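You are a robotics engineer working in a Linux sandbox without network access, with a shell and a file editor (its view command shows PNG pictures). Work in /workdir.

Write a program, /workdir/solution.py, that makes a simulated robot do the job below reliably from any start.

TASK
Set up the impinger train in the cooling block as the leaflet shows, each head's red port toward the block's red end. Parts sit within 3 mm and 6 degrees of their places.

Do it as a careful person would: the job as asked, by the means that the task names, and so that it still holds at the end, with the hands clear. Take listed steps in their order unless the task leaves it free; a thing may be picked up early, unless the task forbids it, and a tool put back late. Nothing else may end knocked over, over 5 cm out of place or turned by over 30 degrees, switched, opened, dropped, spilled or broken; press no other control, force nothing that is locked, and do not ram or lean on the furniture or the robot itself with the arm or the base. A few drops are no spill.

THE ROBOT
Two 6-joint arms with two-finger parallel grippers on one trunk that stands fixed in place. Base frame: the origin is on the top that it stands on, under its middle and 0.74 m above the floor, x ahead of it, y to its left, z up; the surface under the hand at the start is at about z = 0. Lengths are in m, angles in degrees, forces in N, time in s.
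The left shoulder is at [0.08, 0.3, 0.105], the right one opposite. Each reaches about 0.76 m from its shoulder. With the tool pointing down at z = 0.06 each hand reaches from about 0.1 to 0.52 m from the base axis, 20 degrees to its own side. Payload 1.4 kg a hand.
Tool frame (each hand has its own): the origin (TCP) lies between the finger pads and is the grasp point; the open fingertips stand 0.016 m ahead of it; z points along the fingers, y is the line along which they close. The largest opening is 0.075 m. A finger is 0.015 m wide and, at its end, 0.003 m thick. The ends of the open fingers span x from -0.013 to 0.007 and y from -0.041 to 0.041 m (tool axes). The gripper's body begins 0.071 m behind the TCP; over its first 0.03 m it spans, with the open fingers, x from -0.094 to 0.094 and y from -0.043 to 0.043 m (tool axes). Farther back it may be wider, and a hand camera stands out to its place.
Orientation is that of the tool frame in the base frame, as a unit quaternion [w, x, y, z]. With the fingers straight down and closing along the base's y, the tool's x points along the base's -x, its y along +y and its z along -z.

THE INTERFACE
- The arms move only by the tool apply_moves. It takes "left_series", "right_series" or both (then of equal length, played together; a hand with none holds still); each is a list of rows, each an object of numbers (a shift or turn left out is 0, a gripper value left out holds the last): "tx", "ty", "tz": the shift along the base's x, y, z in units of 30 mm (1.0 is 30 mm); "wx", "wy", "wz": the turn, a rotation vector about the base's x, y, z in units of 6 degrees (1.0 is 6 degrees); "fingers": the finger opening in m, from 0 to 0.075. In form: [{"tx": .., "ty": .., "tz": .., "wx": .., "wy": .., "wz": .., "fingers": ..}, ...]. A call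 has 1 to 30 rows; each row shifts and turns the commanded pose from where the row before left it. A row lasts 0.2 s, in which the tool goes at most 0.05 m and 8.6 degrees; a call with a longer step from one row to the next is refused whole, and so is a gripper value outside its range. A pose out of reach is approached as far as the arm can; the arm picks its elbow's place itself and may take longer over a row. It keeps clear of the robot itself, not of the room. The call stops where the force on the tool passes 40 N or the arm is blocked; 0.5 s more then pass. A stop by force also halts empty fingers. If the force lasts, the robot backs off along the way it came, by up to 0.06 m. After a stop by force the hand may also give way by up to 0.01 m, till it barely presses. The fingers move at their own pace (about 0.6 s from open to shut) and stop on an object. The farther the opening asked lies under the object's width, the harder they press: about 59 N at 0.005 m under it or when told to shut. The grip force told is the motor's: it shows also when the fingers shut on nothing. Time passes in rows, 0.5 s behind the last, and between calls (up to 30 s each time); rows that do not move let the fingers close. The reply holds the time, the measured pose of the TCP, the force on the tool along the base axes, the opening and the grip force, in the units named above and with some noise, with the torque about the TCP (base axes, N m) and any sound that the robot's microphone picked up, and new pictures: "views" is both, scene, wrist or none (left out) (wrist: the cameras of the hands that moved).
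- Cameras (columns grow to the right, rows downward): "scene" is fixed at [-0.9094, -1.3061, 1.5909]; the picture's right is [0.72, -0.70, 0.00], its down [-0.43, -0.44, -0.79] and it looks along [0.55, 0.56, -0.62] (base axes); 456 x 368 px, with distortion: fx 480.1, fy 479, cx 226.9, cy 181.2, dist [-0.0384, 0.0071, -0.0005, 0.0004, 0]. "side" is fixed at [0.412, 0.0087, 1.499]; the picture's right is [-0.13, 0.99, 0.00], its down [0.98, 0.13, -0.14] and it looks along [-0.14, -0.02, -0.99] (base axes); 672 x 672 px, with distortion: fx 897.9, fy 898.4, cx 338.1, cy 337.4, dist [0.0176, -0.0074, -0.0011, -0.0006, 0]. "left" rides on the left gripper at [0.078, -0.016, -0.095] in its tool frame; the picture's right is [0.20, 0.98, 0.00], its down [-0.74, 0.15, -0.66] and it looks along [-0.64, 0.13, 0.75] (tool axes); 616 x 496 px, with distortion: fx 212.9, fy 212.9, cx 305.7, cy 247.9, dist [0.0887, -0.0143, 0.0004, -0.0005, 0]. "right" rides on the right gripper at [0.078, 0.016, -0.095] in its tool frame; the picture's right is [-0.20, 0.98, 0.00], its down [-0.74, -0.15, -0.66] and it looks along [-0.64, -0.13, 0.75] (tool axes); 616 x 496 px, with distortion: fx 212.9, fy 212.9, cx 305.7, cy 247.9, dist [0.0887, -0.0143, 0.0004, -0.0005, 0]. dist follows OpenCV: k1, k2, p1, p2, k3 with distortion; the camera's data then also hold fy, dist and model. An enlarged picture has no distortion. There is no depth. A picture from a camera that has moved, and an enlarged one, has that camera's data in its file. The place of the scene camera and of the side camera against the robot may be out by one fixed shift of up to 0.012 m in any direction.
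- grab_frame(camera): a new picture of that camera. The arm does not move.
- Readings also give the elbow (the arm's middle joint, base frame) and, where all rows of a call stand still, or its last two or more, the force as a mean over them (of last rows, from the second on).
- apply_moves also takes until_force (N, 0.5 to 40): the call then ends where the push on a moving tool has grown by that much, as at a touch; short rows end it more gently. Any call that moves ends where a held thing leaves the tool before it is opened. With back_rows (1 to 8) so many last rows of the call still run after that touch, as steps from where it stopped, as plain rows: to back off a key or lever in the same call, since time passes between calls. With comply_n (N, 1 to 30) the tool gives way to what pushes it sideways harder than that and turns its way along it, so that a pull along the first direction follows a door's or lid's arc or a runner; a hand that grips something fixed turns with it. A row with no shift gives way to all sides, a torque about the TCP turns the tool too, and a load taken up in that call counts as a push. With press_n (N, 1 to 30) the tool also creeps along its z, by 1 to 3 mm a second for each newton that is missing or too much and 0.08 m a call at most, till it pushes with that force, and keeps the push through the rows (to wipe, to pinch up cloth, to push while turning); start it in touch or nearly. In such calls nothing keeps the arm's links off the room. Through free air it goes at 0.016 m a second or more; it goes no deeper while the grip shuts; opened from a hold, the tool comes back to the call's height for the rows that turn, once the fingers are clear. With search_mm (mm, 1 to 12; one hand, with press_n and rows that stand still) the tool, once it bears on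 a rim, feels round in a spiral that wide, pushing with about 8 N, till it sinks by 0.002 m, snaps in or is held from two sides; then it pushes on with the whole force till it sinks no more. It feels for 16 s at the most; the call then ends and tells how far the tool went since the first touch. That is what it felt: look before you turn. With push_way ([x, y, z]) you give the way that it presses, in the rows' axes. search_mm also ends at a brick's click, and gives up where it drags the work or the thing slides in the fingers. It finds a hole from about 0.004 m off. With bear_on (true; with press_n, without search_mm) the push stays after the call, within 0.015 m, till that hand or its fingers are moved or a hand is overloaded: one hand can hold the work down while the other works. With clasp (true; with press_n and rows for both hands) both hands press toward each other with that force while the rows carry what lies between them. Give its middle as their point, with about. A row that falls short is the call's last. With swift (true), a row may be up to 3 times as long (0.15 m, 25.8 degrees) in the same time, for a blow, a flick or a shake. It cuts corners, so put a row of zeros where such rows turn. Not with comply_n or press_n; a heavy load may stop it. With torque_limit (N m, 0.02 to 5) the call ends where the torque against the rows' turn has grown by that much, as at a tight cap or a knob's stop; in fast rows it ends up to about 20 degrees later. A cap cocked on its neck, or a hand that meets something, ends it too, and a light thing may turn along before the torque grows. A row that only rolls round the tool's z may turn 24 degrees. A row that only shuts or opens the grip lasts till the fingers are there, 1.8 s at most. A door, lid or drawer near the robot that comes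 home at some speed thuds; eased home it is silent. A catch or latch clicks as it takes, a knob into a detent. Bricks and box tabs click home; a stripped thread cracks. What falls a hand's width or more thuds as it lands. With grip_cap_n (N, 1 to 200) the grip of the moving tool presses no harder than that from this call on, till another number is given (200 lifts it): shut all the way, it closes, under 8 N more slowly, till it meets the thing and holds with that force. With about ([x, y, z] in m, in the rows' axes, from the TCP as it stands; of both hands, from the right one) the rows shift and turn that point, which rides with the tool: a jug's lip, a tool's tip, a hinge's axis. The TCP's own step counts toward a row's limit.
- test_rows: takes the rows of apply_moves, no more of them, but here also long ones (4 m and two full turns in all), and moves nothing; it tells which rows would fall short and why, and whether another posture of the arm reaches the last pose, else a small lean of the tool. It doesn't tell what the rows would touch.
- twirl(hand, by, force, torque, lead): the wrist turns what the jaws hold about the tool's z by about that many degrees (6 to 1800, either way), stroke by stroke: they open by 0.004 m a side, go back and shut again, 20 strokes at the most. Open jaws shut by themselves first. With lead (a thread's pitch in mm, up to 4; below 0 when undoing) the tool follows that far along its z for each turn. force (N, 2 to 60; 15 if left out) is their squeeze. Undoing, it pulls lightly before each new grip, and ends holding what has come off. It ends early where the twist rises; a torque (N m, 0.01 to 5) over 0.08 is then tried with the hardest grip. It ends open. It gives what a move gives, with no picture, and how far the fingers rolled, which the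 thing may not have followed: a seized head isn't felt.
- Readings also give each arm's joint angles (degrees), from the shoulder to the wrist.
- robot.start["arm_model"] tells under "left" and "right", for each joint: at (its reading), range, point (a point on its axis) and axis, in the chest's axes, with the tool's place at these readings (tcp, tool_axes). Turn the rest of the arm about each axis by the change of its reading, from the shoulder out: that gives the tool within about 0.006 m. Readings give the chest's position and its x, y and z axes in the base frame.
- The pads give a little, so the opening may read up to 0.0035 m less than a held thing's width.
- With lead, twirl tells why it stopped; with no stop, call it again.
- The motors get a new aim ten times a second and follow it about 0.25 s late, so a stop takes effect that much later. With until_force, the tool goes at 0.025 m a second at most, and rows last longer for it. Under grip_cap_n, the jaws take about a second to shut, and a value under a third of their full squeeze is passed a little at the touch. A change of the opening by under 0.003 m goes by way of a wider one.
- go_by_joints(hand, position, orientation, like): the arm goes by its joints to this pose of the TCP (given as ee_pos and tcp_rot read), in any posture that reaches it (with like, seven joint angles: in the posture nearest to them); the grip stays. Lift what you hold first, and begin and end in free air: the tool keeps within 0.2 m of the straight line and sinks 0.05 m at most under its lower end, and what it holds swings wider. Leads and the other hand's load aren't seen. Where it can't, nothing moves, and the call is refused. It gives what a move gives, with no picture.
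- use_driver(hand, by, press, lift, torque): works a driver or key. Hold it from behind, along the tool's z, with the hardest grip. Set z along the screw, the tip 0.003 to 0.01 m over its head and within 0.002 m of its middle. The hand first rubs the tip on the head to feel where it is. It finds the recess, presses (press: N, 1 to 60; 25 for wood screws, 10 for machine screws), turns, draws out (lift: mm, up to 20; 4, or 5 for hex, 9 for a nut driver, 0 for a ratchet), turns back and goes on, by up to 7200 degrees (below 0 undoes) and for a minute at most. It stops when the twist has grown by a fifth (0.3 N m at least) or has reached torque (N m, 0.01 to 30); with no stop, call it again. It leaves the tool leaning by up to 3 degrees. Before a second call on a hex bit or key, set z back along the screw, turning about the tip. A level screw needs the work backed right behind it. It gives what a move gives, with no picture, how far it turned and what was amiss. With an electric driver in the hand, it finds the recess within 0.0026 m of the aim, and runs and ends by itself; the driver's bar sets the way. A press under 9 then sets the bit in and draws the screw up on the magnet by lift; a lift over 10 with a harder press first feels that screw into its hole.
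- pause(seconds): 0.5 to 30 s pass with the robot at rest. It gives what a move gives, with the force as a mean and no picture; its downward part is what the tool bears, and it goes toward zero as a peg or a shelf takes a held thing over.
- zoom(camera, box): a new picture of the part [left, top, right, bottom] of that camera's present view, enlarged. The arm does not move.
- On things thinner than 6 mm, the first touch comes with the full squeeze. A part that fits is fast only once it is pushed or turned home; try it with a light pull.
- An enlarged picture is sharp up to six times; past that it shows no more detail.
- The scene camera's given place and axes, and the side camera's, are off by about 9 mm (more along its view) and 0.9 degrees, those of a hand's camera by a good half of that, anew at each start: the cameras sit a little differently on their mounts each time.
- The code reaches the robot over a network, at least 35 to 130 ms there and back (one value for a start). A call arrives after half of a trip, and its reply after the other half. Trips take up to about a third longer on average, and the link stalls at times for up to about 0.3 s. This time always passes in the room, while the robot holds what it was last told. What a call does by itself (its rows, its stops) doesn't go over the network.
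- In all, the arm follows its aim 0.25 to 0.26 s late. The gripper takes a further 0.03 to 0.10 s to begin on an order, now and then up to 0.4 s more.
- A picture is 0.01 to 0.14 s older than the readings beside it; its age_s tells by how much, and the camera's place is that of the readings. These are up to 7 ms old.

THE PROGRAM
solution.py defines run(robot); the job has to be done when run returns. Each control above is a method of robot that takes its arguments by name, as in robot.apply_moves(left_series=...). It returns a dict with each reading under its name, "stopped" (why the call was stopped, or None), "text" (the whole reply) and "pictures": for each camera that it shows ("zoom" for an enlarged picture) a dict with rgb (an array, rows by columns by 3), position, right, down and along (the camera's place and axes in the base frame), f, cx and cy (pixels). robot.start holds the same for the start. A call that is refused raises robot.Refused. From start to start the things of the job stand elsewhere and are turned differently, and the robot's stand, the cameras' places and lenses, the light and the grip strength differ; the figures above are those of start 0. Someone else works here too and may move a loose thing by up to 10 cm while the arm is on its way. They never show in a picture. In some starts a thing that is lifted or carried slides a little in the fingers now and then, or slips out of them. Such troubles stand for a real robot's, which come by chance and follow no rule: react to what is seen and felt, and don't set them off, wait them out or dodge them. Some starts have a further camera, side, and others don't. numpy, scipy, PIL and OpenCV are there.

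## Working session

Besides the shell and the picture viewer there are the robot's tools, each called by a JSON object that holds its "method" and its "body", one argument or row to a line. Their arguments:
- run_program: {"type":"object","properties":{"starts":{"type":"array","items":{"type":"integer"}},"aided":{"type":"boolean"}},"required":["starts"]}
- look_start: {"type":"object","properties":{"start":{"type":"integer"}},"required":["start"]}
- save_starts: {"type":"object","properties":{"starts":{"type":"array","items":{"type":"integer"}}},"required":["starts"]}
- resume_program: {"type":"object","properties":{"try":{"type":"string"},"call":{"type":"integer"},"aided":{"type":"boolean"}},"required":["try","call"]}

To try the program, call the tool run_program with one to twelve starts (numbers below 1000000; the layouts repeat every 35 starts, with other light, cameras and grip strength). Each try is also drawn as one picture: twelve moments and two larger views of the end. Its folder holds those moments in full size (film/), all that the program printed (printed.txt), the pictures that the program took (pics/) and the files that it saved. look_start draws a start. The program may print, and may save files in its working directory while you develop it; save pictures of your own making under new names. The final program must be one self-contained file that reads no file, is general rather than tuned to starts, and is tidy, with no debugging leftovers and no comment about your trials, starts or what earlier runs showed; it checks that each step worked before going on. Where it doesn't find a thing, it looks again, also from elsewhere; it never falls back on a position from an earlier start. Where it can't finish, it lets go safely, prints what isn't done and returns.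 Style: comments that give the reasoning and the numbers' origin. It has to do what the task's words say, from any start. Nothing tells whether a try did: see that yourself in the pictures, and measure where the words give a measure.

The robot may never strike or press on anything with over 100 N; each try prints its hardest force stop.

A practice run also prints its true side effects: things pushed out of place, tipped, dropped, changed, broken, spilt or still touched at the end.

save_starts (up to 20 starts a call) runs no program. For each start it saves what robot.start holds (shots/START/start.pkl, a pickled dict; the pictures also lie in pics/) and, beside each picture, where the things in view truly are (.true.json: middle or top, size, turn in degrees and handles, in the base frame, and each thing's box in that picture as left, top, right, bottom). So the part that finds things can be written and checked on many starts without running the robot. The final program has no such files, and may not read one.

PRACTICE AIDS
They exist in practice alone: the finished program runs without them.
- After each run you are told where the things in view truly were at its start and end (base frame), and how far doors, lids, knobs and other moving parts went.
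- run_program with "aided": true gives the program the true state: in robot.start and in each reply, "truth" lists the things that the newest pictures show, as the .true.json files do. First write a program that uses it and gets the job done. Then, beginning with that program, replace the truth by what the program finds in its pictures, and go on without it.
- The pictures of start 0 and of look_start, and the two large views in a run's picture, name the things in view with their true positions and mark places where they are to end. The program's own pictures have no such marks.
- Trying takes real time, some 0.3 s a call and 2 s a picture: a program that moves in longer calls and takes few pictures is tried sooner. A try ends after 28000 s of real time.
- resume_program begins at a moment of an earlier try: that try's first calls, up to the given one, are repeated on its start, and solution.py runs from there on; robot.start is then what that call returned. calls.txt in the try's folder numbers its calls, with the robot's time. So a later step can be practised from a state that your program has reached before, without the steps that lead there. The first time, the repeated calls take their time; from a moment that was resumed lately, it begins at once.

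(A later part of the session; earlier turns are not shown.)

```bash
cd /workdir; cat src/80_job.py
```

```text
# ---------------------------------------------------------------------------
# The job
# ---------------------------------------------------------------------------

ASKEW = 4 * DEG  # two thirds of what the task allows, which leaves room for the error of measuring


def sits(part, seat):
    """Whether a part is home and upright. The holes leave only a head free to face any way."""
    return norm(part.pose[:3, 3] - seat[:3, 3]) < 2 * MM and angle_between(part.pose[:3, 2], seat[:3, 2]) < ASKEW


class Job:
    def __init__(self, robot):
        self.bench = Bench(robot)
        self.planner, self.train, self.within_reach = None, [], set()
        self.unfound, self.twists, self.trying, self.finished = 0, collections.Counter(), None, False

    # -- Measuring at the hand -----------------------------------------------

    def look_again(self, arm, body, hold):
        """Measure a part that is about to be taken, and whatever the fingers will come close to."""
        bench, camera = self.bench, self.bench.camera_of(arm)
        hand = arm.balls(arm.chain.solve(hold.tool)[0], hold.opening)[Room.ARM:]
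        for thing in bench.others(body, *self.train):
            if thing.kind not in (MAST, FOOT_PLATE, LEAFLET) and clearance(hand, [thing]).min() < 8 * MM:
                view = camera.look(around(thing.corners, 10 * MM))
                merit, seen = bench.best_fit([thing.at(thing.pose)], [view], bench.others(thing), 6 * MM) if view else (0, None)
                NOTE("  neighbour", thing.kind.name, merit, seen and gap(thing.pose, seen.pose) / U6, seen and SHOW(view, [seen], "nb", bench.others(thing)))
                if merit > SURE:
                    thing.pose = seen.pose
        view = camera.look(around(body.corners, 20 * MM))
        views = [view] + bench.views_of([body], 1, 15 * MM, skip=[camera])
        merit, seen = bench.make_out(body.kind, views, body.middle, bench.others(body), body) if view else (0, None)
        NOTE("  again", merit, seen and gap(body.pose, nearest_alike(seen, body.pose)) / U6, seen and [SHOW(v, [seen], "again %.2f" % merit, bench.others(body)) for v in views])
        if merit < 0.8 * SURE:
            if not bench.inspect(body):
                bench.things.remove(body)
            raise Surprise(f"the {body.kind.name} was not where it had been")
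        body.pose = nearest_alike(seen, body.pose)

    def refit(self, arm, part, views, likely=()):
        """Fit a part that is in the fingers, where it may have slid or swung about the line of the grip, or in its hole."""
        bench, best, held = self.bench, (0, None), arm.load is part
        frame = arm.tool @ pose(position=EZ * 8 * MM) if held else pose(position=part.middle)
        free = np.array([5, 1.5, 5, 1.5, 10, 1.5] if held else [2, 2, 4, 3, 3, 6])
        axes = np.kron(np.eye(2), frame[:3, :3])
        rounds = [bench.rng.normal(size=(10 if spread else 1, 6)) * free * np.repeat([0.7 * MM, 1.3 * DEG], 3) * spread
                  for spread in (0, 0.6, 1.5, 3)]
        rounds.append(np.outer(np.linspace(-90, 90, 16) * DEG, np.eye(6)[4]))
        for slips in rounds:
            places = [frame @ nudged(pose(), slip) @ inverse(frame) @ part.pose for slip in slips] + list(likely)
            for place in places:
                merit, seen = bench.best_fit([part.at(place)], views, bench.others(part), 5 * MM,
                                             axes @ doubt(free[:3], free[3:]) @ axes.T, tracked=True)
                # The farther it is said to have gone, the better the picture has to bear that out.
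                merit -= 0.15 * ramp(norm(seen.middle - part.middle), 5 * MM, 20 * MM) if seen else 0
                best = (merit, seen) if merit > best[0] + 0.04 else best
            if best[0] > SURE + 0.1 * (len(slips) == 1):
                break
        NOTE("  refit", len(slips), best[0], best[1] and gap(inverse(frame) @ part.pose, inverse(frame) @ nearest_alike(best[1], part.pose)) / U6, best[1] and len(views) == 1 and SHOW(views[0], [best[1]], "load %.2f" % best[0], bench.others(part)))
        if best[0] > 0.55:
            part.pose = nearest_alike(best[1], part.pose)
            if held:
                arm.grip = inverse(part.pose) @ arm.tool
        return best[0] > 0.55

    def find_load(self, arm, hold=None):
        """See how the part lies in the fingers now, and whether a Hold that was planned for it still suits."""
        view = self.bench.camera_of(arm).look(around(arm.load.corners, 15 * MM))
        if view:
            self.refit(arm, arm.load, [view])
        if hold and differ(hold.tool, hold.place @ arm.grip, 7 * MM, 10 * DEG):
            raise Surprise(f"the {arm.load.kind.name} has slid in the fingers")

    def locate(self, view, members):
        """Correct where a picture was taken from, by the members of the train in it. Returns whether it shows them."""
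        start, best = view.pose, (0, view.pose)
        for shift in [np.zeros(3), *around(np.zeros(3), 6 * MM)]:
            view.pose = shifted(start, shift)
            found, _ = fit(members, [view], {view: doubt(3, 0.3)}, self.bench.things, 7 * MM)
            share = np.concatenate([[0], *(edges.agreement() / edges.body.kind.crisp for edges in found)]).mean()
            best = (share, view.pose) if share > best[0] + 0.05 else best
            if best[0] > SURE:
                break
        view.pose, view.share = best[1], best[0]
        return best[0] > 0.45

    def find_facing(self, head, views):
        """Fit how a seated head is turned: a push on its ports or on a corner may have turned it."""
        tie, others = doubt(0.3, [0.1, 0.1, 8]), self.bench.others(head)
        merit, seen = self.bench.best_fit([head.at(head.pose)], views, others, 4 * MM, tie, tracked=True)
        options = [head.at(head.pose @ pose(turn)) for turn in (ROUND if merit < SURE else TWOFOLD)[1:]]
        other_merit, other = self.bench.best_fit(options, views, others, 4 * MM, tie, tracked=True)
        merit, seen = (other_merit, other) if other_merit > merit + 0.15 else (merit, seen)
        if merit > 0.5:
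            head.pose = seen.pose

    def measure(self, arm, part, step):
        """Measure a part against what it goes into, and the arm against both."""
        bench, camera, hosts = self.bench, self.bench.camera_of(arm), step.hosts(self.train)
        points = np.r_[around(part.corners, 6 * MM), around(step.openings(self.train), 0.5 * part.shape.radius + 25 * MM)]
        members = [member for member in self.train if member is not part and member.distance(points).min() < 25 * MM]
        own = camera.look(points)
        arm_in_view = own and inverse(own.pose) @ arm.chain.base
        if not (own and self.locate(own, members)):
            NOTE("  unlocated", own and own.share, own and SHOW(own, [part, *members], "measure", bench.things))
            raise Trouble(f"the place of the {part.kind.name} is not to be seen")
        views = [own] + [view for view in bench.views_of([part], 2, points=points, skip=[camera]) if self.locate(view, members)]
        arm.realign(own.pose @ arm_in_view)
        for head in hosts + [part] * (part in self.train):
            if head.kind is HEAD:
                self.find_facing(head, views)
        if not self.refit(arm, part, views, [] if arm.load else [pose(part.pose[:3, :3], step.seat(self.train)[:3, 3])]):
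            NOTE("  unmeasured", [v.camera.name + SHOW(v, [part, *members], "measure", bench.things) for v in views])
            raise Trouble(f"the {part.kind.name} could not be measured against its place")
        # A bottle has a third of a millimetre of play in its well, which its top shows fivefold.
        free = {host: doubt([0.7, 0.7, 0.1], [0.3, 0.3, 2]) for host in hosts if host is not bench.block}
        found, _ = fit([part, *members], views, free | {part: doubt(2, 3)} | {view: doubt(3, 0.3) for view in views}, bench.things, 2.5 * MM)
        place = part.pose
        arm.realign(own.pose @ arm_in_view)
        if arm.load:
            part.pose, arm.grip = place, inverse(place) @ arm.tool
        NOTE("  measure", np.array([support(found, body)[0] / body.kind.crisp for body in [part, *hosts]]), np.array([v.share for v in views]), "off", gap(step.seat(self.train), part.pose)[:3] / MM, "tilt %.1f" % (angle_between(part.pose[:3, 2], EZ) / DEG), "arm", gap(inverse(arm.chain.base) @ arm.tool, arm.tool)[:3] / MM, "yaw", np.array([self.planner.askew(h) for h in [part, *hosts] if h.kind is HEAD]) / DEG, " ".join(v.camera.name + SHOW(v, [part, *members], "measure", bench.things) for v in views))

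    def check(self, part, step):
        """Whether a part sits in its place; a no has to hold from several sides. None if no side shows the part."""
        bench, verdict = self.bench, None
        for tries, arm in enumerate(bench.nearest_arms(part.middle) * 2):
            outlook, mouths = bench.camera_of(arm).outlook(), around(step.openings(self.train) + EZ * 15 * MM, 25 * MM)
            in_sight = outlook.holds(outlook.project(mouths)) & ~outlook.blocked(mouths)
            with contextlib.suppress(Trouble):
                if tries or not in_sight.all() or norm(outlook.eye - part.middle) > 0.35:
                    bench.take_vantage(arm, mouths, 0.18, 0.3, [part, *step.hosts(self.train)])
                self.measure(arm, part, step)
                verdict = bool(sits(part, step.seat(self.train)))
                if verdict:
                    break
        return verdict

    def true_up(self):
        """The holes fix the train better than a picture does: keep only the heads' facing from what was measured."""
        for step, part in zip(STEPS, self.train[1:]):
            part.pose = step.seat(self.train) @ pose(axis_rot(2, self.planner.askew(part) * (part.kind is HEAD)))

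    # -- Taking and leaving --------------------------------------------------

    def approach(self, body, hold, tools):
        """Go to the last of some tool poses that a hand is to work through, with the other arm clear of them all.

        Returns the Hold with as wide an opening as the neighbours allow: friction lets the hand stray by up to 4 mm.
        """
        arm, room, self.trying = hold.arm, self.bench.room(hold.arm, self.bench.others(body)), hold.tool
        q = arm.chain.solve(np.array(tools))[0]
        things, bench = np.min(room.for_arm(q, hold.opening), axis=1) - 0.5 * MM
        for play in np.array([6.5, 8, 10, 12]) * MM:
            opening = min(hold.width + 2 * play, WIDE_OPEN)
            if (np.min(room.for_arm(q, opening), axis=1) > [min(things, play), min(bench, 4 * MM)]).all():
                hold = hold._replace(opening=max(opening, hold.opening))
        self.bench.make_way(arm, q, hold.opening)
        self.bench.travel(arm, q[-1], None if arm.load else hold.opening)
        return hold

    def close_on(self, body, hold, tool):
        arm = hold.arm
        try:
            arm.settle(arm.chain.backed(tool, 0.75 * BACK_OFF), 1.5 * MM)
            arm.settle(arm.chain.backed(tool, 4 * MM), 8 * MM, tries=1)
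            for shallower in (0, 3 * MM):
                arm.settle(arm.chain.backed(tool, shallower), 1 * MM, tries=2)
                arm.set_jaws(0)
                NOTE("  width", arm.opening / MM, gap(tool, arm.tool) / U6)
                if shallower or arm.opening < hold.width + 2.5 * MM:
                    break
                arm.set_jaws(hold.opening)  # the tips have caught a wider part of it
            if not -4.5 * MM < arm.opening - hold.width < 2.5 * MM:  # the pads give by up to 3.5 mm
                raise Trouble(f"the fingers did not close on the {body.kind.name} as they should")
        except Trouble:
            self.let_go(arm, hold.opening)
            raise

    def let_go(self, arm, opening):
        arm.load = None
        arm.set_jaws(opening)
        arm.slide(arm.chain.backed(arm.tool))

    def take(self, body, hold):
        arm, grip = hold.arm, inverse(body.pose) @ hold.tool
        NOTE("TAKE", body.kind.name, body.middle / MM, arm.side, "cost %.2f w %.0f" % (hold.cost, hold.width / MM), np.round(arm.chain.solve(hold.tool)[0] / DEG), hold.way_out[-1] / MM)
        hold = self.approach(body, hold, [*arm.chain.moved(hold.tool, hold.way_out), *arm.chain.way_back(hold.tool)])
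        self.look_again(arm, body, hold)
        tool = body.pose @ grip
        room = self.bench.room(arm, self.bench.others(body)).for_arm(arm.chain.solve(arm.chain.way_back(tool))[0], hold.opening)[0]
        if differ(hold.tool, tool, 15 * MM, 15 * DEG) or room[:2].min() < 0:
            raise Surprise(f"the {body.kind.name} lies otherwise than it seemed")
        self.close_on(body, hold, tool)
        # Fingers that came askew have turned the part to the nearest plain grip.
        plain = (body.kind.alike[:, None] @ body.kind.grips).reshape(-1, 4, 4)
        closing = grip[:3, :3].T @ plain[np.square((plain - grip) * [1, 1, 1, 30]).sum((1, 2)).argmin(), :3, 1]
        arm.grip = inverse(body.pose) @ arm.tool @ about_pads(rot(np.cross(EY, closing)))
        arm.load, arm.width = body, hold.width
        arm.slide(*arm.chain.moved(arm.tool, hold.way_out))
        self.find_load(arm)

    def put_down(self, hold):
        arm, part = hold.arm, hold.arm.load
        NOTE("DOWN", part.kind.name, hold.place[:3, 3] / MM, "cost %.2f" % hold.cost, np.round(arm.chain.solve(hold.tool)[0] / DEG))
        hold = self.approach(part, hold, [*arm.chain.way_back(hold.tool), *arm.chain.moved(hold.tool, hold.way_out)])
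        self.find_load(arm, hold)
        arm.settle(shifted(hold.place @ arm.grip, 6 * MM * EZ), 1.5 * MM)
        arm.slide(hold.place @ arm.grip, pace=3 * MM)
        self.let_go(arm, hold.opening)
        if not self.bench.inspect(part):
            self.bench.things.remove(part)

    def insert(self, hold, step):
        arm, part = hold.arm, hold.arm.load
        facing = inverse(step.seat(self.train)) @ hold.place
        NOTE("INSERT", len(self.train), part.kind.name, "cost %.2f" % hold.cost, "facing %.0f" % (rotvec(facing[:3, :3])[2] / DEG), np.round(arm.chain.solve(hold.tool)[0] / DEG))

        def over_seat(height):
            return step.seat(self.train) @ facing @ pose(position=EZ * height)

        def aim():
            """How far the ends that go into the mouths are to the side of them, and how much the part leans."""
            ends = apply(inverse(over_seat(step.enters)), step.openings(self.train))
            off = (apply(part.pose, ends) - step.openings(self.train)) @ self.train[0].pose[:3, :2]
            return norm(off).max(), angle_between(part.pose[:3, 2], self.train[0].pose[:3, 2])

        hold = self.approach(part, hold, [*arm.chain.way_back(hold.tool), *arm.chain.moved(hold.tool, hold.way_out)])
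        self.find_load(arm, hold)
        # A head's thin tip has 11 mm of play in the bottle, so it may go in unseen.
        if sees_mouth(arm, arm.tool, step.openings(self.train)[0]):
            self.measure(arm, part, step)
        try:
            arm.settle(over_seat(step.clears + 9 * MM) @ arm.grip, 2.5 * MM)
            for attempt in range(4):
                arm.settle(over_seat(step.enters + 5 * MM) @ arm.grip, 1.2 * MM)
                if attempt % 2 == 0:
                    ends = around(step.openings(self.train) + EZ * 8 * MM, 8 * MM)
                    self.bench.take_vantage(self.bench.other_arm(arm), np.r_[ends, [part.middle]], 0.18, 0.35, [part, *step.hosts(self.train)], helping=True)
                for _ in range(3):
                    self.measure(arm, part, step)
                    NOTE("  aim", aim()[0] / MM, aim()[1] / DEG)
                    close = aim()[0] < 2 * MM and aim()[1] < 2 * DEG
                    arm.settle(over_seat(step.enters + 3 * MM) @ arm.grip, 1 * MM, tries=2)
                    if close:
                        break
                entered = over_seat(step.enters - 7 * MM) @ arm.grip
                arm.wriggle(entered, (1.5 + 0.5 * attempt) * MM, 0.5 * MM)
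                NOTE("  in", gap(entered, arm.tool) / U6, DEV["last"][arm.side + "_contact_force"])
                if gap(entered, arm.tool)[2] < 3 * MM:
                    break
            else:
                raise Trouble(f"the {part.kind.name} caught on the rim")
            arm.wriggle(over_seat(-4 * MM) @ arm.grip, 1 * MM, 1.5 * MM)
        except Trouble:
            arm.slide(shifted(arm.tool, EZ * gap(part.pose, over_seat(step.clears + HOVER))[2]))
            raise
        NOTE("  home", gap(over_seat(0) @ arm.grip, arm.tool) / U6, DEV["last"][arm.side + "_contact_force"], DEV["last"]["text"][-150:].replace("\n", "|") if "sound" in DEV["last"]["text"] else "")
        self.let_go(arm, hold.opening)
        self.measure(arm, part, step)
        if not sits(part, step.seat(self.train)):
            raise Trouble(f"the {part.kind.name} does not sit properly")
        self.train.append(part)

    def turn(self, head, hold):
        """Turn a head where it sits."""
        arm, step, grip = hold.arm, STEPS[self.train.index(head) - 1], inverse(head.pose) @ hold.tool
        NOTE("TURN", self.train.index(head), arm.side, "from %.0f by %.0f cost %.2f w %.0f" % (self.planner.askew(head) / DEG, hold.way_out / DEG, hold.cost, hold.width / MM), np.round(arm.chain.solve(hold.tool)[0] / DEG))
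        self.twists[head] += 1
        arc = hold.place @ pose(axis_rot(2, np.linspace(0, -hold.way_out, 13))) @ grip
        hold = self.approach(head, hold, [*arm.chain.way_back(arc[0]), *arc, *arm.chain.way_back(hold.tool)])
        self.measure(arm, head, step)
        if differ(hold.tool, head.pose @ grip, 10 * MM, 10 * DEG):
            raise Surprise("the head faces otherwise than it seemed")
        self.close_on(head, hold, head.pose @ grip)
        try:
            # The fingers have turned the head to suit themselves.
            angle = hold.way_out + gap(arm.tool @ inverse(grip), hold.place @ pose(axis_rot(2, -hold.way_out)))[5]
            pivot = pose(position=head.pose[:3, 3])
            arc = pivot @ pose(axis_rot(2, np.linspace(0, angle, 2 + int(abs(angle) / (3 * DEG))))) @ inverse(pivot) @ arm.tool
            arm.slide(*arc[1:])
            arm.settle(arc[-1], 1 * MM, tries=2)
        finally:
            head.pose = arm.tool @ inverse(grip)
            self.true_up()
            self.let_go(arm, hold.opening)
        self.measure(arm, head, step)

    # -- What to do next -----------------------------------------------------

    def deliver(self, arm):
        """Put a held part into its place if it is due and can get there, or else on the bench."""
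        planner, part, step = self.planner, arm.load, STEPS[len(self.train) - 1]
        if abs(arm.opening - arm.width) > 2 * MM:
            arm.set_jaws(0)
        if arm.opening < 1.5 * MM:
            NOTE("LOST", part.kind.name, part.middle / MM)
            arm.load = None
            arm.set_jaws(20 * MM)
            seat = step.seat(self.train)
            if part.kind is step.kind and norm(gap(part.pose, seat)[:2]) < 10 * MM:
                part.pose = pose(part.pose[:3, :3], seat[:3, 3])  # it may have dropped into its place
            else:
                self.bench.things.remove(part)
            return
        due = (part.kind is step.kind and not planner.in_the_way(step, part)
               and all(abs(planner.askew(host)) < 3 * ASKEW for host in step.hosts(self.train) if host.kind is HEAD))
        straight = due and cheapest(np.zeros(1), planner.where_it_goes(arm, part, step, held=True))
        if straight and straight.cost < 3:
            return self.insert(straight, step)
        aside = planner.by_way_of_bench(part, step if part.kind is step.kind else planner.last_step_of(part))
        if straight and not (aside and aside.cost + 1 < straight.cost):
            return self.insert(straight, step)
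        if not aside:
            raise Trouble(f"there is no place to put the {part.kind.name} down")
        self.put_down(aside)

    def move_aside(self, bodies):
        for body in bodies:
            hold = self.planner.by_way_of_bench(body, self.planner.last_step_of(body))
            if hold:
                self.take(body, hold)
                return True
        return False

    def neighbours(self, parts):
        near = {body: min(body.distance(part.corners).min() for part in parts) for body in self.planner.loose() if body not in parts}
        return [body for body in sorted(near, key=near.get) if near[body] < 0.1]

    def square_heads(self):
        for head in self.train:
            if head.kind is HEAD and abs(self.planner.askew(head)) > ASKEW and self.twists[head] < 10:
                hold = self.planner.twist(head)
                if hold:
                    self.turn(head, hold)
                    return True
        return False

    def clear_the_way(self):
        """Take one of the parts that lie on the block, or that the growing train would wall in."""
        planner = self.planner
        urgent = [body for body in planner.loose() if not planner.socket_of(body) and (
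            planner.lies_over_block(body) or body not in self.within_reach and planner.will_be_walled_in(body))]
        self.within_reach = set(planner.loose()) - set(urgent)
        return self.move_aside(urgent)

    def fetch_next(self):
        bench, planner, step = self.bench, self.planner, STEPS[len(self.train) - 1]
        parts = [body for body in planner.loose() if body.kind is step.kind]
        if not parts or len(bench.missing()) > self.unfound:
            bench.survey(2)
            self.unfound = len(bench.missing())
            if not any(body.kind is step.kind for body in planner.loose()):
                raise Trouble(f"no {step.kind.name} is to be found")
            return
        placed_already = [body for body in parts if planner.socket_of(body) is step]
        for part in placed_already:
            verdict = self.check(part, step)
            if verdict is not False:
                return self.train.append(part) if verdict else bench.things.remove(part)
        blocking = planner.in_the_way(step, *placed_already)
        if self.move_aside(blocking) or self.clear_the_way():
            return
        plan = not blocking and planner.fetch(placed_already or parts, step)
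        if plan:
            self.take(*plan)
        elif not self.move_aside(self.neighbours(blocking or parts)):
            raise Trouble(f"there is no way to take a {(blocking or parts)[0].kind.name}")

    def check_train(self):
        """Look at the train again; the job goes on from the first part that is amiss. Returns whether none is."""
        for k, (step, part) in enumerate(zip(STEPS, self.train[1:]), 1):
            covered = any(part in later.hosts(self.train) for later in STEPS[:len(self.train) - 1])
            verdict = None if covered and part.kind in BOTTLES else self.check(part, step)
            if verdict is False or verdict is None and not covered:  # what carries other parts is judged by them
                del self.train[k:]
                if verdict is None:
                    self.bench.things.remove(part)
                return False
            self.true_up()
        return True

    def go_on(self):
        self.true_up()
        for arm in self.bench.arms:
            if arm.load:
                return self.deliver(arm)
        if self.square_heads():
            return
        if len(self.train) <= len(STEPS):
            return self.fetch_next()
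        self.finished = self.check_train() and not self.square_heads()

    def work(self):
        self.bench.calibrate()
        self.planner = Planner(self.bench)
        self.train = self.planner.train
        self.carry_on()

    def carry_on(self):
        troubles = collections.Counter()
        for _ in range(200):
            if self.finished:
                break
            try:
                self.trying = None
                self.go_on()
            except Trouble as trouble:
                NOTE("TROUBLE", trouble)
                if self.trying is not None:
                    self.planner.spoilt.append((self.trying, trouble.blame))
                troubles[len(self.train)] += 3 if self.trying is None else 1
                if troubles[len(self.train)] > 14:
                    raise
            SAVE(self)

    def stand_clear(self):
        """Put down whatever is still held, and take the hands away."""
        for arm in self.bench.arms * 3:
            with contextlib.suppress(Trouble):
                aside = arm.load and self.planner.by_way_of_bench(arm.load, self.planner.last_step_of(arm.load))
                if aside:
                    self.put_down(aside)
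                self.bench.travel(arm, arm.parked)

    def undone(self):
        """What is left of the job, in words."""
        left = [f"the {step.kind.name} of step {k} is not in place" for k, step in enumerate(STEPS, 1) if k >= len(self.train)]
        left += [f"the head of step {k} is not turned to the red end" for k, part in enumerate(self.train)
                 if part.kind is HEAD and abs(self.planner.askew(part)) > ASKEW]
        return left if left or self.finished else ["the last check of the train is not made"]


def run(robot):
    job = Job(robot)
    try:
        job.work()
    except Trouble as trouble:
        print(f"Giving up: {trouble}.")
    job.stand_clear()
    print(f"Not done: {'; '.join(job.undone())}." if job.undone() else "The impinger train is set up.")
```

```bash
cd /workdir; cat src/60_bench.py
```

```text
# ---------------------------------------------------------------------------
# The bench: what is known to lie where, and how to find out
# ---------------------------------------------------------------------------

SURE = 0.72  # true fits have a merit of 0.8 to 1.2, false ones stay under 0.65


def around(points, margin):
    signs = np.r_[np.eye(3), -np.eye(3)]
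    return (np.reshape(points, (-1, 1, 3)) + signs * margin).reshape(-1, 3)


def levelled(place):
    """The pose stood upright on the bench."""
    return pose(axis_rot(2, np.arctan2(place[1, 0], place[0, 0])), place[:3, 3] * [1, 1, 0])


def nearest_alike(body, place):
    """Of the poses in which the body looks the same, the one nearest to a place."""
    places = body.pose @ (pose(turns(0.5)) if len(body.kind.alike) > 2 else body.kind.alike)
    return places[np.square(places - place).sum((1, 2)).argmin()]


class Bench:
    """The arms, the cameras and the things. Its frame is the base frame with z = 0 exactly under the block."""

    def __init__(self, robot):
        self.rng = np.random.default_rng(0)
        self.arms = [Arm(robot, side) for side in ("left", "right")]
        names = [name for name in ("side", "scene", "left", "right") if name in robot.start["pictures"]]
        self.cameras = [Camera(robot, name, self.arms) for name in names]
        self.things = [Body(MAST, pose())] + [Body(FOOT_PLATE, pose(position=arm.told.foot * [1, 1, 0])) for arm in self.arms]
        # Till the things are found, stay above the tallest of them (a bottle) and near the robot.
        self.unknown = [slab([-1, -2, -1], [2, 2, 0.115]), slab([0.46, -2, -1], [2, 2, 0.3])]
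        self.block, self.vantages = None, []

    def camera_of(self, arm):
        return next(camera for camera in self.cameras if camera.arm is arm)

    def others(self, *bodies):
        return [thing for thing in self.things if thing not in bodies]

    def other_arm(self, arm):
        return self.arms[arm is self.arms[0]]

    def nearest_arms(self, point):
        """The free arms, the one that has the point in the middle of its reach first."""
        return sorted((arm for arm in self.arms if not arm.load), key=lambda arm: abs(norm(point - arm.chain.foot) - 0.3))

    def other_bulk(self, arm, parked):
        """The other arm as an obstacle. Its foot is fixed; the rest may be 25 mm from where it is believed."""
        other = self.other_arm(arm)
        balls = other.balls(other.parked if parked else other.q, other.opening)
        balls[Room.FOOT:, 3] += 25 * MM
        return Bulk(np.r_[balls[:Room.ARM], balls[Room.ARM::3]])

    def room(self, arm, things=None, other_parked=True):
        things = self.others(arm.load) if things is None else things
        return Room(arm, things + self.unknown + [self.other_bulk(arm, other_parked)])

    def make_way(self, arm, postures, opening):
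        """Moves are planned as if the other arm were parked; park that only if it is in the way of these postures."""
        if Room(arm, [self.other_bulk(arm, False)]).for_others(postures, opening).min() < 20 * MM:
            self.park(self.other_arm(arm))

    def go(self, arm, route, opening):
        self.make_way(arm, np.concatenate([np.linspace(a, b, 25) for a, b in zip([arm.q, *route], route)]), opening)
        arm.follow(route, opening)

    def park(self, arm):
        if np.abs(arm.q - arm.parked).max() > 3 * DEG:
            route = self.room(arm, other_parked=False).route(arm.parked, arm.opening, self.rng)
            if route is None:
                raise Trouble(f"the {arm.side} arm cannot make way")
            arm.follow(route)

    def travel(self, arm, goal, opening=None):
        """Bring an arm to a posture by a free route, and its empty fingers to an opening."""
        for tries in range(4):
            if not differ(arm.tool, arm.chain.tool(goal), 12 * MM, 3 * DEG) and (tries or opening is None):
                return
            route = self.room(arm).route(goal, opening or arm.opening, self.rng)
            if route is None:
                raise Trouble(f"there is no free way for the {arm.side} arm")
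            self.go(arm, route, opening)
        raise Trouble(f"the {arm.side} arm does not get there")

    def take_vantage(self, arm, points, near, far, subjects=(), helping=False):
        """Move a hand's camera to where it sees the points.

        That is from a side that it has not seen them from or, when it helps
        the other hand at its work, from square to that hand's camera.
        """
        camera, middle, room = self.camera_of(arm), points.mean(0), self.room(arm, other_parked=not helping)
        bearing = np.arctan2(*(middle - arm.chain.foot)[1::-1])
        q = self.rng.uniform([-60, -35, 40, -10, -55, -105], [60, 55, 135, 82, 55, 105], (12000, 6)) * DEG
        q[:, 0] += np.clip(bearing, -1.2, 1.2)
        q[0] = arm.q
        tools = arm.chain.tool(q)
        places = tools @ arm.mount
        local = (points[::1 + len(points) // 12] - places[:, None, :3, 3]) @ places[:, :3, :3]
        across, down = (local[..., k] / np.maximum(local[..., 2], 1e-3) for k in (0, 1))
        sight = places[:, :3, 3] - middle
        # The fingers fill the picture from a fifth of the focal length above its middle downward.
        good = ((np.abs(across) < 1.15) & (down > -0.95) & (down < -0.2)).mean(1)
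        good *= (norm(sight) > near) & (norm(sight) < 2 * far) & (unit(sight)[:, 2] > 0.5 - 0.2 * helping) & (tools[:, 2, 3] > 0.05)
        good[good > 0] *= arm.chain.solve(tools[good > 0])[1] > 5 * DEG
        merit = 4 * good - 0.25 * np.abs(q - arm.q).max(1) - ramp(unit(sight)[:, 2], 0.88, 1) - 4 * ramp(norm(sight), far, 2 * far)
        earlier = [(place, posture) for owner, place, posture, spot in self.vantages
                   if owner is arm and norm(spot - middle) < 0.04]
        if helping:
            other = self.other_arm(arm)
            merit += 1.5 * np.abs(np.cross(unit(sight), unit((self.camera_of(other).outlook().eye - middle) * [1, 1, 0]))[:, 2])
            merit[0] += 0.3
        elif earlier:
            merit += np.min([np.minimum(norm(places[:, :3, 3] - place) / 0.3, 0.7) + np.minimum(norm(q - posture), 1.6) / 2
                             for place, posture in earlier], axis=0)
        best = np.argsort(-merit + 99 * (good <= 0.4))[:min(400, (good > 0.4).sum())]
        if len(best) and helping:  # the other hand still has to move a little
            best = best[Room(arm, [Bulk(other.balls(other.q, other.opening)[::2] + [0, 0, 0, 0.07])]).for_others(q[best], None) > 0]
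        best = best[room.on_way(q[best], arm.opening) > 20 * MM][:40 if helping else 20] if len(best) else best
        shown = [1 - camera.outlook(q[k]).blocked(points, self.others(*subjects)).mean() for k in best]
        for k in best[np.argsort(-merit[best] - 4 * np.array(shown))][:2]:
            route = room.route(q[k], arm.opening, self.rng) if k else []
            if route is not None:
                self.vantages.append((arm, places[k, :3, 3], q[k], middle))
                if route:
                    arm.follow(route) if helping else self.go(arm, route, None)
                return True
        return False

    # -- Calibration ---------------------------------------------------------

    def find_mount(self, arm):
        """Where the hand's camera truly sits, from the outline of its open fingers."""
        view = self.camera_of(arm).look(apply(arm.tool, around(FINGERS.shape.edges[:, :3] * [1, 0.8, 1], 6 * MM)))
        view.pose, view.screens = arm.told_mount, np.zeros((0, 4))
        tries = [Body(FINGERS, pose(position=shift)) for shift in [np.zeros(3), *around(np.zeros(3), 6 * MM)]]
        shares = [support(fit([body], [view], {body: doubt(6, 0.5)}, reach=10 * MM)[0], body)[0] for body in tries]
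        NOTE("mount", arm.side, max(shares), gap(pose(), tries[np.argmax(shares)].pose) / U6)
        if max(shares) > 0.7:
            arm.mount = inverse(tries[np.argmax(shares)].pose) @ arm.told_mount
        return max(shares) > 0.7

    def sight_block(self, camera, spot, span):
        """The block as one camera sees it, with the view; or None."""
        view = camera.look(around(self.block.corners, span - 0.15) if self.block else spot + grid((3, 3)).reshape(-1, 2) @ [EX * 0.3, EY * span] - [0.3, span, 0])
        if view is None:
            return None
        if self.block:
            body = self.block.at(self.block.pose)
            share, amount = support(fit([body], [view], {body: doubt(25, 4)}, reach=15 * MM)[0], body)
            NOTE("block", camera.name, share, amount, SHOW(view, [body], "block"))
            if share > 0.58 and amount > 0.6:
                return body, view
        # A camera that is not yet calibrated puts the bench at a wrong height.
        for floors in ([0], [-25 * MM, -12 * MM, 12 * MM, 25 * MM]):
            for body in [body.at(body.pose @ twin) for body in guesses(BLOCK, view, spot, span, floors, [], 3) for twin in BLOCK.twins]:
                share, amount = support(fit([body], [view], {body: doubt(25, 4)}, reach=12 * MM)[0], body)
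                NOTE("block", camera.name, share, amount, SHOW(view, [body], "block"))
                if share > 0.55 and amount > (0.35 if self.block and not camera.arm else 0.6) and colour_match(body, [view], []) > 0.48:
                    return body, view
        return None

    def calibrate(self):
        """Find the block, then learn from pictures of it how the arms and cameras are truly placed."""
        for arm in self.arms:
            # The wrist is near the end of its range: lean the tool outward as it rises.
            outward = unit((arm.tool[:3, 3] - arm.chain.foot) * [1, 1, 0])
            arm.slide(nudged(arm.tool, np.r_[EZ * 0.06 - outward * 0.03, np.cross(outward, EZ) * 0.2]), pace=20 * MM)
            arm.follow([arm.parked], WIDE_OPEN)
        for camera in self.cameras + self.cameras[-2:] * 3:
            spot = np.array([0.35, 0, 0.04])
            if camera.arm:
                spot[1] = self.rng.uniform(-0.1, 0.3) * camera.arm.way
                self.take_vantage(camera.arm, around(spot, 0.12), 0.3, 0.6)
            seen = self.sight_block(camera, spot, 0.7)
            if seen:
                break
        else:
            raise Trouble("the cooling block is not to be seen")
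        self.block = seen[0].at(levelled(seen[0].pose))
        self.things.append(self.block)
        sightings = []
        for arm in self.arms:
            mounted, count = self.find_mount(arm), 0
            for _ in range(14):
                reach = norm(self.block.middle - arm.chain.foot)
                if count < 6 and self.take_vantage(arm, self.block.corners[1:8:2], 0.2, max(0.36, reach - 0.25), [self.block]):
                    mounted = mounted or self.find_mount(arm)
                    seen = self.sight_block(self.camera_of(arm), self.block.middle, 0.17 if count else 0.2)
                    if seen:
                        sightings.append((arm, seen[1].told, inverse(seen[1].pose) @ seen[0].pose))
                        self.adjust(sightings)
                        count += 1
            if count < 4 or not mounted:
                raise Trouble(f"the {arm.side} arm could not be calibrated")
            self.travel(arm, arm.parked)
        for camera in self.cameras[:-2]:
            seen = self.sight_block(camera, self.block.middle, 0.21)
            if seen:
                body, view = seen
                view.pose = shifted(view.pose, self.block.middle - body.middle)
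                fit([self.block], [view], {view: doubt(20, 1.5)}, reach=8 * MM)
                NOTE("fixed", camera.name, gap(camera.place, view.pose) / U6)
                camera.place = view.pose
            else:
                self.cameras.remove(camera)

    def adjust(self, sightings):
        """Fit the joints' slips, the feet's shifts and the block's place to all sightings of the block."""
        first = self.block.pose
        usual = np.r_[np.repeat([0.7 * DEG, 3 * DEG], 3)]  # the wrist's joints are the soft ones

        def misfits(x):
            self.block.pose = nudged(first, np.r_[x[18:20], 0, 0, 0, x[20]])
            rows = []
            for arm, own in zip(self.arms, (x[:9], x[9:18])):
                arm.correct(own[:6], own[6:])
                # In the middle of its range, the hand is where it is read to within some millimetres.
                q = np.array([0, 25, 75, 80, 0, 0]) * DEG
                rows += [own[:6] / usual, gap(arm.told.tool(q), arm.chain.tool(q + arm.slip))[:3] / (4 * MM)]
            for arm, told, seen in sightings:
                tool = arm.camera_pose(told) @ inverse(arm.mount)
                rows.append(gap(tool, self.block.pose @ inverse(arm.mount @ seen)) / np.repeat([1 * MM, 0.25 * DEG], 3))
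            return np.concatenate(rows)

        begin = np.concatenate([np.r_[arm.slip, arm.chain.foot - arm.told.foot] for arm in self.arms] + [np.zeros(3)])
        left = misfits(least_squares(misfits, begin, x_scale=0.01, loss="soft_l1", f_scale=2, ftol=1e-4, max_nfev=30).x)
        NOTE("adjust", len(sightings), np.sqrt(np.mean(left[18:].reshape(-1, 6) ** 2, 0)), self.block.pose[:3, 3] / MM)

    # -- Measuring and searching ---------------------------------------------

    def shown(self, view, body):
        """The share of a body's outline that a camera has in sight."""
        points = apply(body.pose, body.shape.contour(apply(inverse(body.pose), view.eye), 4)[0])
        return (view.holds(view.project(points)) & ~view.blocked(points, self.others(body))).mean()

    def views_of(self, bodies, count, margin=8 * MM, points=None, skip=()):
        """Enlarged pictures of the bodies from the cameras that see them best as they stand."""
        worth = {}
        for camera in self.cameras:
            outlook = camera.outlook()
            shares = [self.shown(outlook, body) for body in bodies]
            if camera not in skip and shares[0] > 0.3 and min(shares) > 0.15:
                worth[camera] = shares[0] * min(outlook.scale(bodies[0].middle), 700)
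        if points is None:
            points = around(np.concatenate([body.corners for body in bodies]), margin)
        views = [camera.look(points) for camera in sorted(worth, key=worth.get, reverse=True)[:count]]
        return [view for view in views if view]

    def merit(self, body, views, found, others):
        """How sure it is that a loose thing lies as fitted: about 1 if it does, under SURE if not."""
        if any(other.kind is body.kind and norm(other.middle - body.middle) < 0.3 * body.shape.radius
               and other.pose[:3, 2] @ body.pose[:3, 2] > 0.8 for other in others):
            return 0.0
        share, amount = support(found, body)
        balls = placed(body.pose, body.shape.balls)
        solid = [other for other in others if other.kind not in (RACK, BLOCK, *BOTTLES)]
        sunk = (np.minimum(clearance(balls, solid), balls[:, 2] + 5 * MM) < -5 * MM).mean()
        floats = np.minimum(clearance(balls, others), balls[:, 2]).min()
        return (share / body.kind.crisp * (0.3 + 0.7 * colour_match(body, views, others)) * ramp(amount, 0.1, 0.55)
                * ramp(sunk, 0.3, 0.1) * (1 - 0.3 * ramp(floats, 8 * MM, 16 * MM)))

    def best_fit(self, options, views, others, reach, tie=doubt([8, 8, 2], 15), tracked=False):
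        """Fit each of some poses of a thing to the views: the best one's merit, and itself.

        For a thing that is being tracked, and so is known to be about there, only its edges count.
        """
        places, results = [view.pose for view in views], [(0.0, None)]
        for body in options:
            loose = tie if body.kind in PARTS else doubt([20, 20, 1], [0.2, 0.2, 10])
            found, _ = fit([body], views, {view: doubt(3, 0.1) for view in views[1:]} | {body: loose}, others, reach)
            share, amount = support(found, body)
            results.append((share / body.kind.crisp * ramp(amount, 0.04, 0.2) if tracked
                            else self.merit(body, views, found, others), body))
            for view, place in zip(views, places):
                view.pose = place
        return max(results, key=lambda result: result[0])

    def shaken(self, body, view, twin=pose()):
        """A nearby pose to start a fit from. A picture pins down the bulk of a thing best, and its distance least."""
        pivot = pose(position=np.median(body.corners, axis=0))
        step = self.rng.normal(size=6) * np.repeat([3 * MM, 12 * DEG], 3) * self.rng.uniform()
        step[:3] += unit(body.middle - view.eye) * self.rng.uniform(-8, 8) * MM
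        return body.at(nudged(pivot, step) @ inverse(pivot) @ body.pose @ twin)

    def make_out(self, kind, views, spot, others, believed=None):
        """The best pose for a thing near a spot, and its merit. The first view is searched, the rest back it up."""
        sight = np.linspace(at_height(views[0], unit(spot - views[0].eye), 0), spot + 0.12 * unit(views[0].eye - spot), 16)
        floors = [0] + [thing.corners[:, 2].max() - sunk for thing in others for sunk in (0, 10 * MM)
                        if thing.kind in (BLOCK, RACK) and thing.distance(sight).min() < 0.4 * kind.shape.radius]
        options = guesses(kind, views[0], spot, 1.2 * kind.shape.radius + 10 * MM, floors, others, 4)
        if believed:
            options += [believed.at(believed.pose) for _ in range(2)]
            fit(options[-1:], views[:1], {options[-1]: doubt([6, 6, 2], 1)}, others, 10 * MM)
        firsts = [option.at(option.pose) for option in options[:2] + options[-2:]]
        merit, body = self.best_fit(options, views[:1], others, 2.5 * kind.fine)
        if merit < 0.3:
            return merit, body
        for tries in range(5):
            options = [self.shaken(body, views[0], twin) if tries else body.at(body.pose @ twin) for twin in kind.twins]
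            options += [self.shaken(start, views[0]) for start in firsts + [body, body] if merit < 0.92]
            rival = self.best_fit(options, views[:1], others, (3.5 + 1.5 * tries) * MM)
            known = believed and not differ(believed.pose, nearest_alike(body, believed.pose), 15 * MM, 10 * DEG)
            if rival[0] > merit + (0.08 if known else 0):  # a pose that an earlier picture gave too is the likelier
                merit, body = rival
            if merit > 0.88 or not believed:
                break
        for view in views[1:]:  # two cameras disagree by some millimetres
            fit([body], [view], {view: doubt(5, 0.05)}, others, 9 * MM)
        results = [(0.85 * merit, body), self.best_fit([body.at(body.pose)], views, others, 2.5 * MM)]
        if body.pose[2, 2] > np.cos(12 * DEG):  # what stands nearly upright most likely stands upright
            upright = shifted(levelled(body.pose), body.middle - apply(levelled(body.pose), body.shape.middle))
            merit, body = self.best_fit([body.at(upright)], views, others, 3.5 * MM, doubt([8, 8, 2], [0.15, 0.15, 15]))
            results.append((1.1 * merit, body))
        return max(results, key=lambda result: result[0])

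    def look_round(self, camera, kind, spot):
        return camera.look(around(spot, 1.3 * kind.shape.radius + 20 * MM))

    def inspect(self, body, earlier=()):
        """Bring a hand's camera close to a thing and measure it anew. Returns whether it is there."""
        views, doubts = list(earlier), 0
        for arm in self.nearest_arms(body.middle) * 3:
            if doubts < 3 and self.take_vantage(arm, around(body.corners, 8 * MM), 0.15, 0.3, [body]):
                view = self.look_round(self.camera_of(arm), body.kind, body.middle)
                if view:
                    views = [view] + views[:1]
                    merit, seen = self.make_out(body.kind, views, body.middle, self.others(body), body)
                    NOTE("  inspect", arm.side, merit, seen and [SHOW(v, [seen], "+%.2f" % merit, self.others(body)) for v in views])
                    if merit > 0.45:
                        # One picture tells the distance least well, and nothing lies under the bench.
                        sight = unit(view.eye - seen.middle)
                        body.pose = shifted(seen.pose, sight * max(-seen.corners[:, 2].min(), 0) / max(sight[2], 0.7))
                    if merit > SURE:
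                        return True
                    doubts += 3 if merit < 0.45 and self.shown(view, body) > 0.7 else 1
        return False

    def confirm(self, fixture):
        """Like inspect(), for the rack and the stand."""
        for arm in self.nearest_arms(fixture.middle) * 2:
            if self.take_vantage(arm, fixture.corners, 0.25, 0.45, [fixture]):
                view = self.camera_of(arm).look(around(fixture.corners, 25 * MM))
                options = [fixture.at(fixture.pose @ pose(position=EX * by * MM)) for by in (0, -15, 15)]
                merit, seen = self.best_fit(options, [view], self.others(fixture), 14 * MM) if view else (0, None)
                NOTE("  confirm", fixture.kind.name, merit, seen and gap(fixture.pose, seen.pose) / U6, seen and SHOW(view, [seen], "%.2f" % merit, self.others(fixture)))
                if merit > SURE:
                    fixture.pose = seen.pose
                    return True
        return False

    def examine(self, kind, camera, spot):
        """Look at a spot for a thing of this kind, and take it in if a close look bears that out."""
        view = self.look_round(camera, kind, spot)
        if view is None:
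            return None
        merit, body = self.make_out(kind, [view], spot, self.things)
        NOTE("examine", kind.name, camera.name, spot / MM, merit, body and SHOW(view, [body], "%.2f" % merit, self.things))
        return (body, view) if merit > 0.5 else None

    def missing(self):
        wanted = [LEAFLET, RACK, STAND] + sorted(PARTS, key=lambda kind: kind is HEAD)
        for thing in self.things:
            if thing.kind in wanted:
                wanted.remove(thing.kind)
        return wanted

    def scan(self, camera, middle, half, thorough):
        """Search a stretch of the bench with one camera for whatever is missing."""
        view = camera.look(middle + (grid((3, 3)).reshape(-1, 2) - 1) * (half + 0.1) @ [EX, EY])
        leads = []
        for kind in dict.fromkeys(self.missing()) if view else ():
            if kind not in PARTS:
                options = [body for body in guesses(kind, view, middle, 0.45, [0], self.things, 30)
                           if body.middle[0] > 0.1 and abs(body.middle[1] - self.block.middle[1]) < 0.5]
                merit, body = self.best_fit(options[:5], [view], self.things, 2 * kind.fine)
                NOTE("fixture", kind.name, camera.name, merit, body and SHOW(view, [body], "%.2f" % merit, self.things))
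                if merit > 0.9 * SURE:
                    leads.append((body, view))
                    self.things.append(body)
                continue
            # A colour is no news on a known thing, except on the black rack and the bluish stand.
            plain = (RACK,) if kind.colour == BLUE else (RACK, STAND)
            for spot, strange in colour_spots(kind, view, middle, half, [t for t in self.things if t.kind not in plain]):
                sight = np.linspace(*at_height(view, np.array([unit(spot - view.eye)] * 2), np.array([0, 0.1])), 20)
                taken = any(thing.distance(sight).min() < 4 * MM for thing in self.things
                            if thing.kind in PARTS and (thing.kind.colour == kind.colour or kind is HEAD))
                if kind in self.missing() and (strange or thorough) and not taken:
                    lead = self.examine(kind, camera, spot)
                    if lead:
                        leads.append(lead)
                        self.things.append(lead[0])
        for body, view in sorted(leads, key=lambda lead: lead[0].middle[1]):
            if not (self.inspect(body, [view]) if body.kind in PARTS else body.kind is LEAFLET or self.confirm(body)):
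                self.things.remove(body)

    def survey(self, rounds):
        """Look for what is missing; after that, only what lies outside this job's stretch of the bench is unknown."""
        for arm in self.arms:
            self.travel(arm, arm.parked)
        self.search(rounds)
        if LEAFLET not in self.missing():
            y = self.block.middle[1]
            ends = np.concatenate([[y - 0.4, y + 0.4]] + [thing.corners[:, 1] for thing in self.things if thing.kind in PARTS])
            low, high = ends.min() - 0.08, ends.max() + 0.08
            self.unknown = [slab([-1, -2, -1], [2, low, 0.06]), slab([-1, high, -1], [2, 2, 0.06]),
                            slab([0.45, -2, -1], [2, low - 0.1, 0.3]), slab([0.45, y + 0.6, -1], [2, 2, 0.3]),
                            slab([0.69, -2, -1], [2, 2, 2])]

    def search(self, rounds):
        """Look all over the bench for what is missing, from ever new places and farther out each time."""
        for turn, camera, stretch in itertools.product(range(rounds), self.cameras, (0, -1, 1)):
            half = np.array([0.3, 0.18]) + 0.02 * turn
            middle = np.array([0.33, self.block.middle[1] + stretch * (2 * half[1] - 0.04), 0])
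            if not self.missing():
                return
            if camera.arm is None or not camera.arm.load and self.take_vantage(camera.arm, around(middle, 0.15)[[0, 1, 3, 4]], 0.3, 0.5):
                self.scan(camera, middle, half, turn % 2)
```

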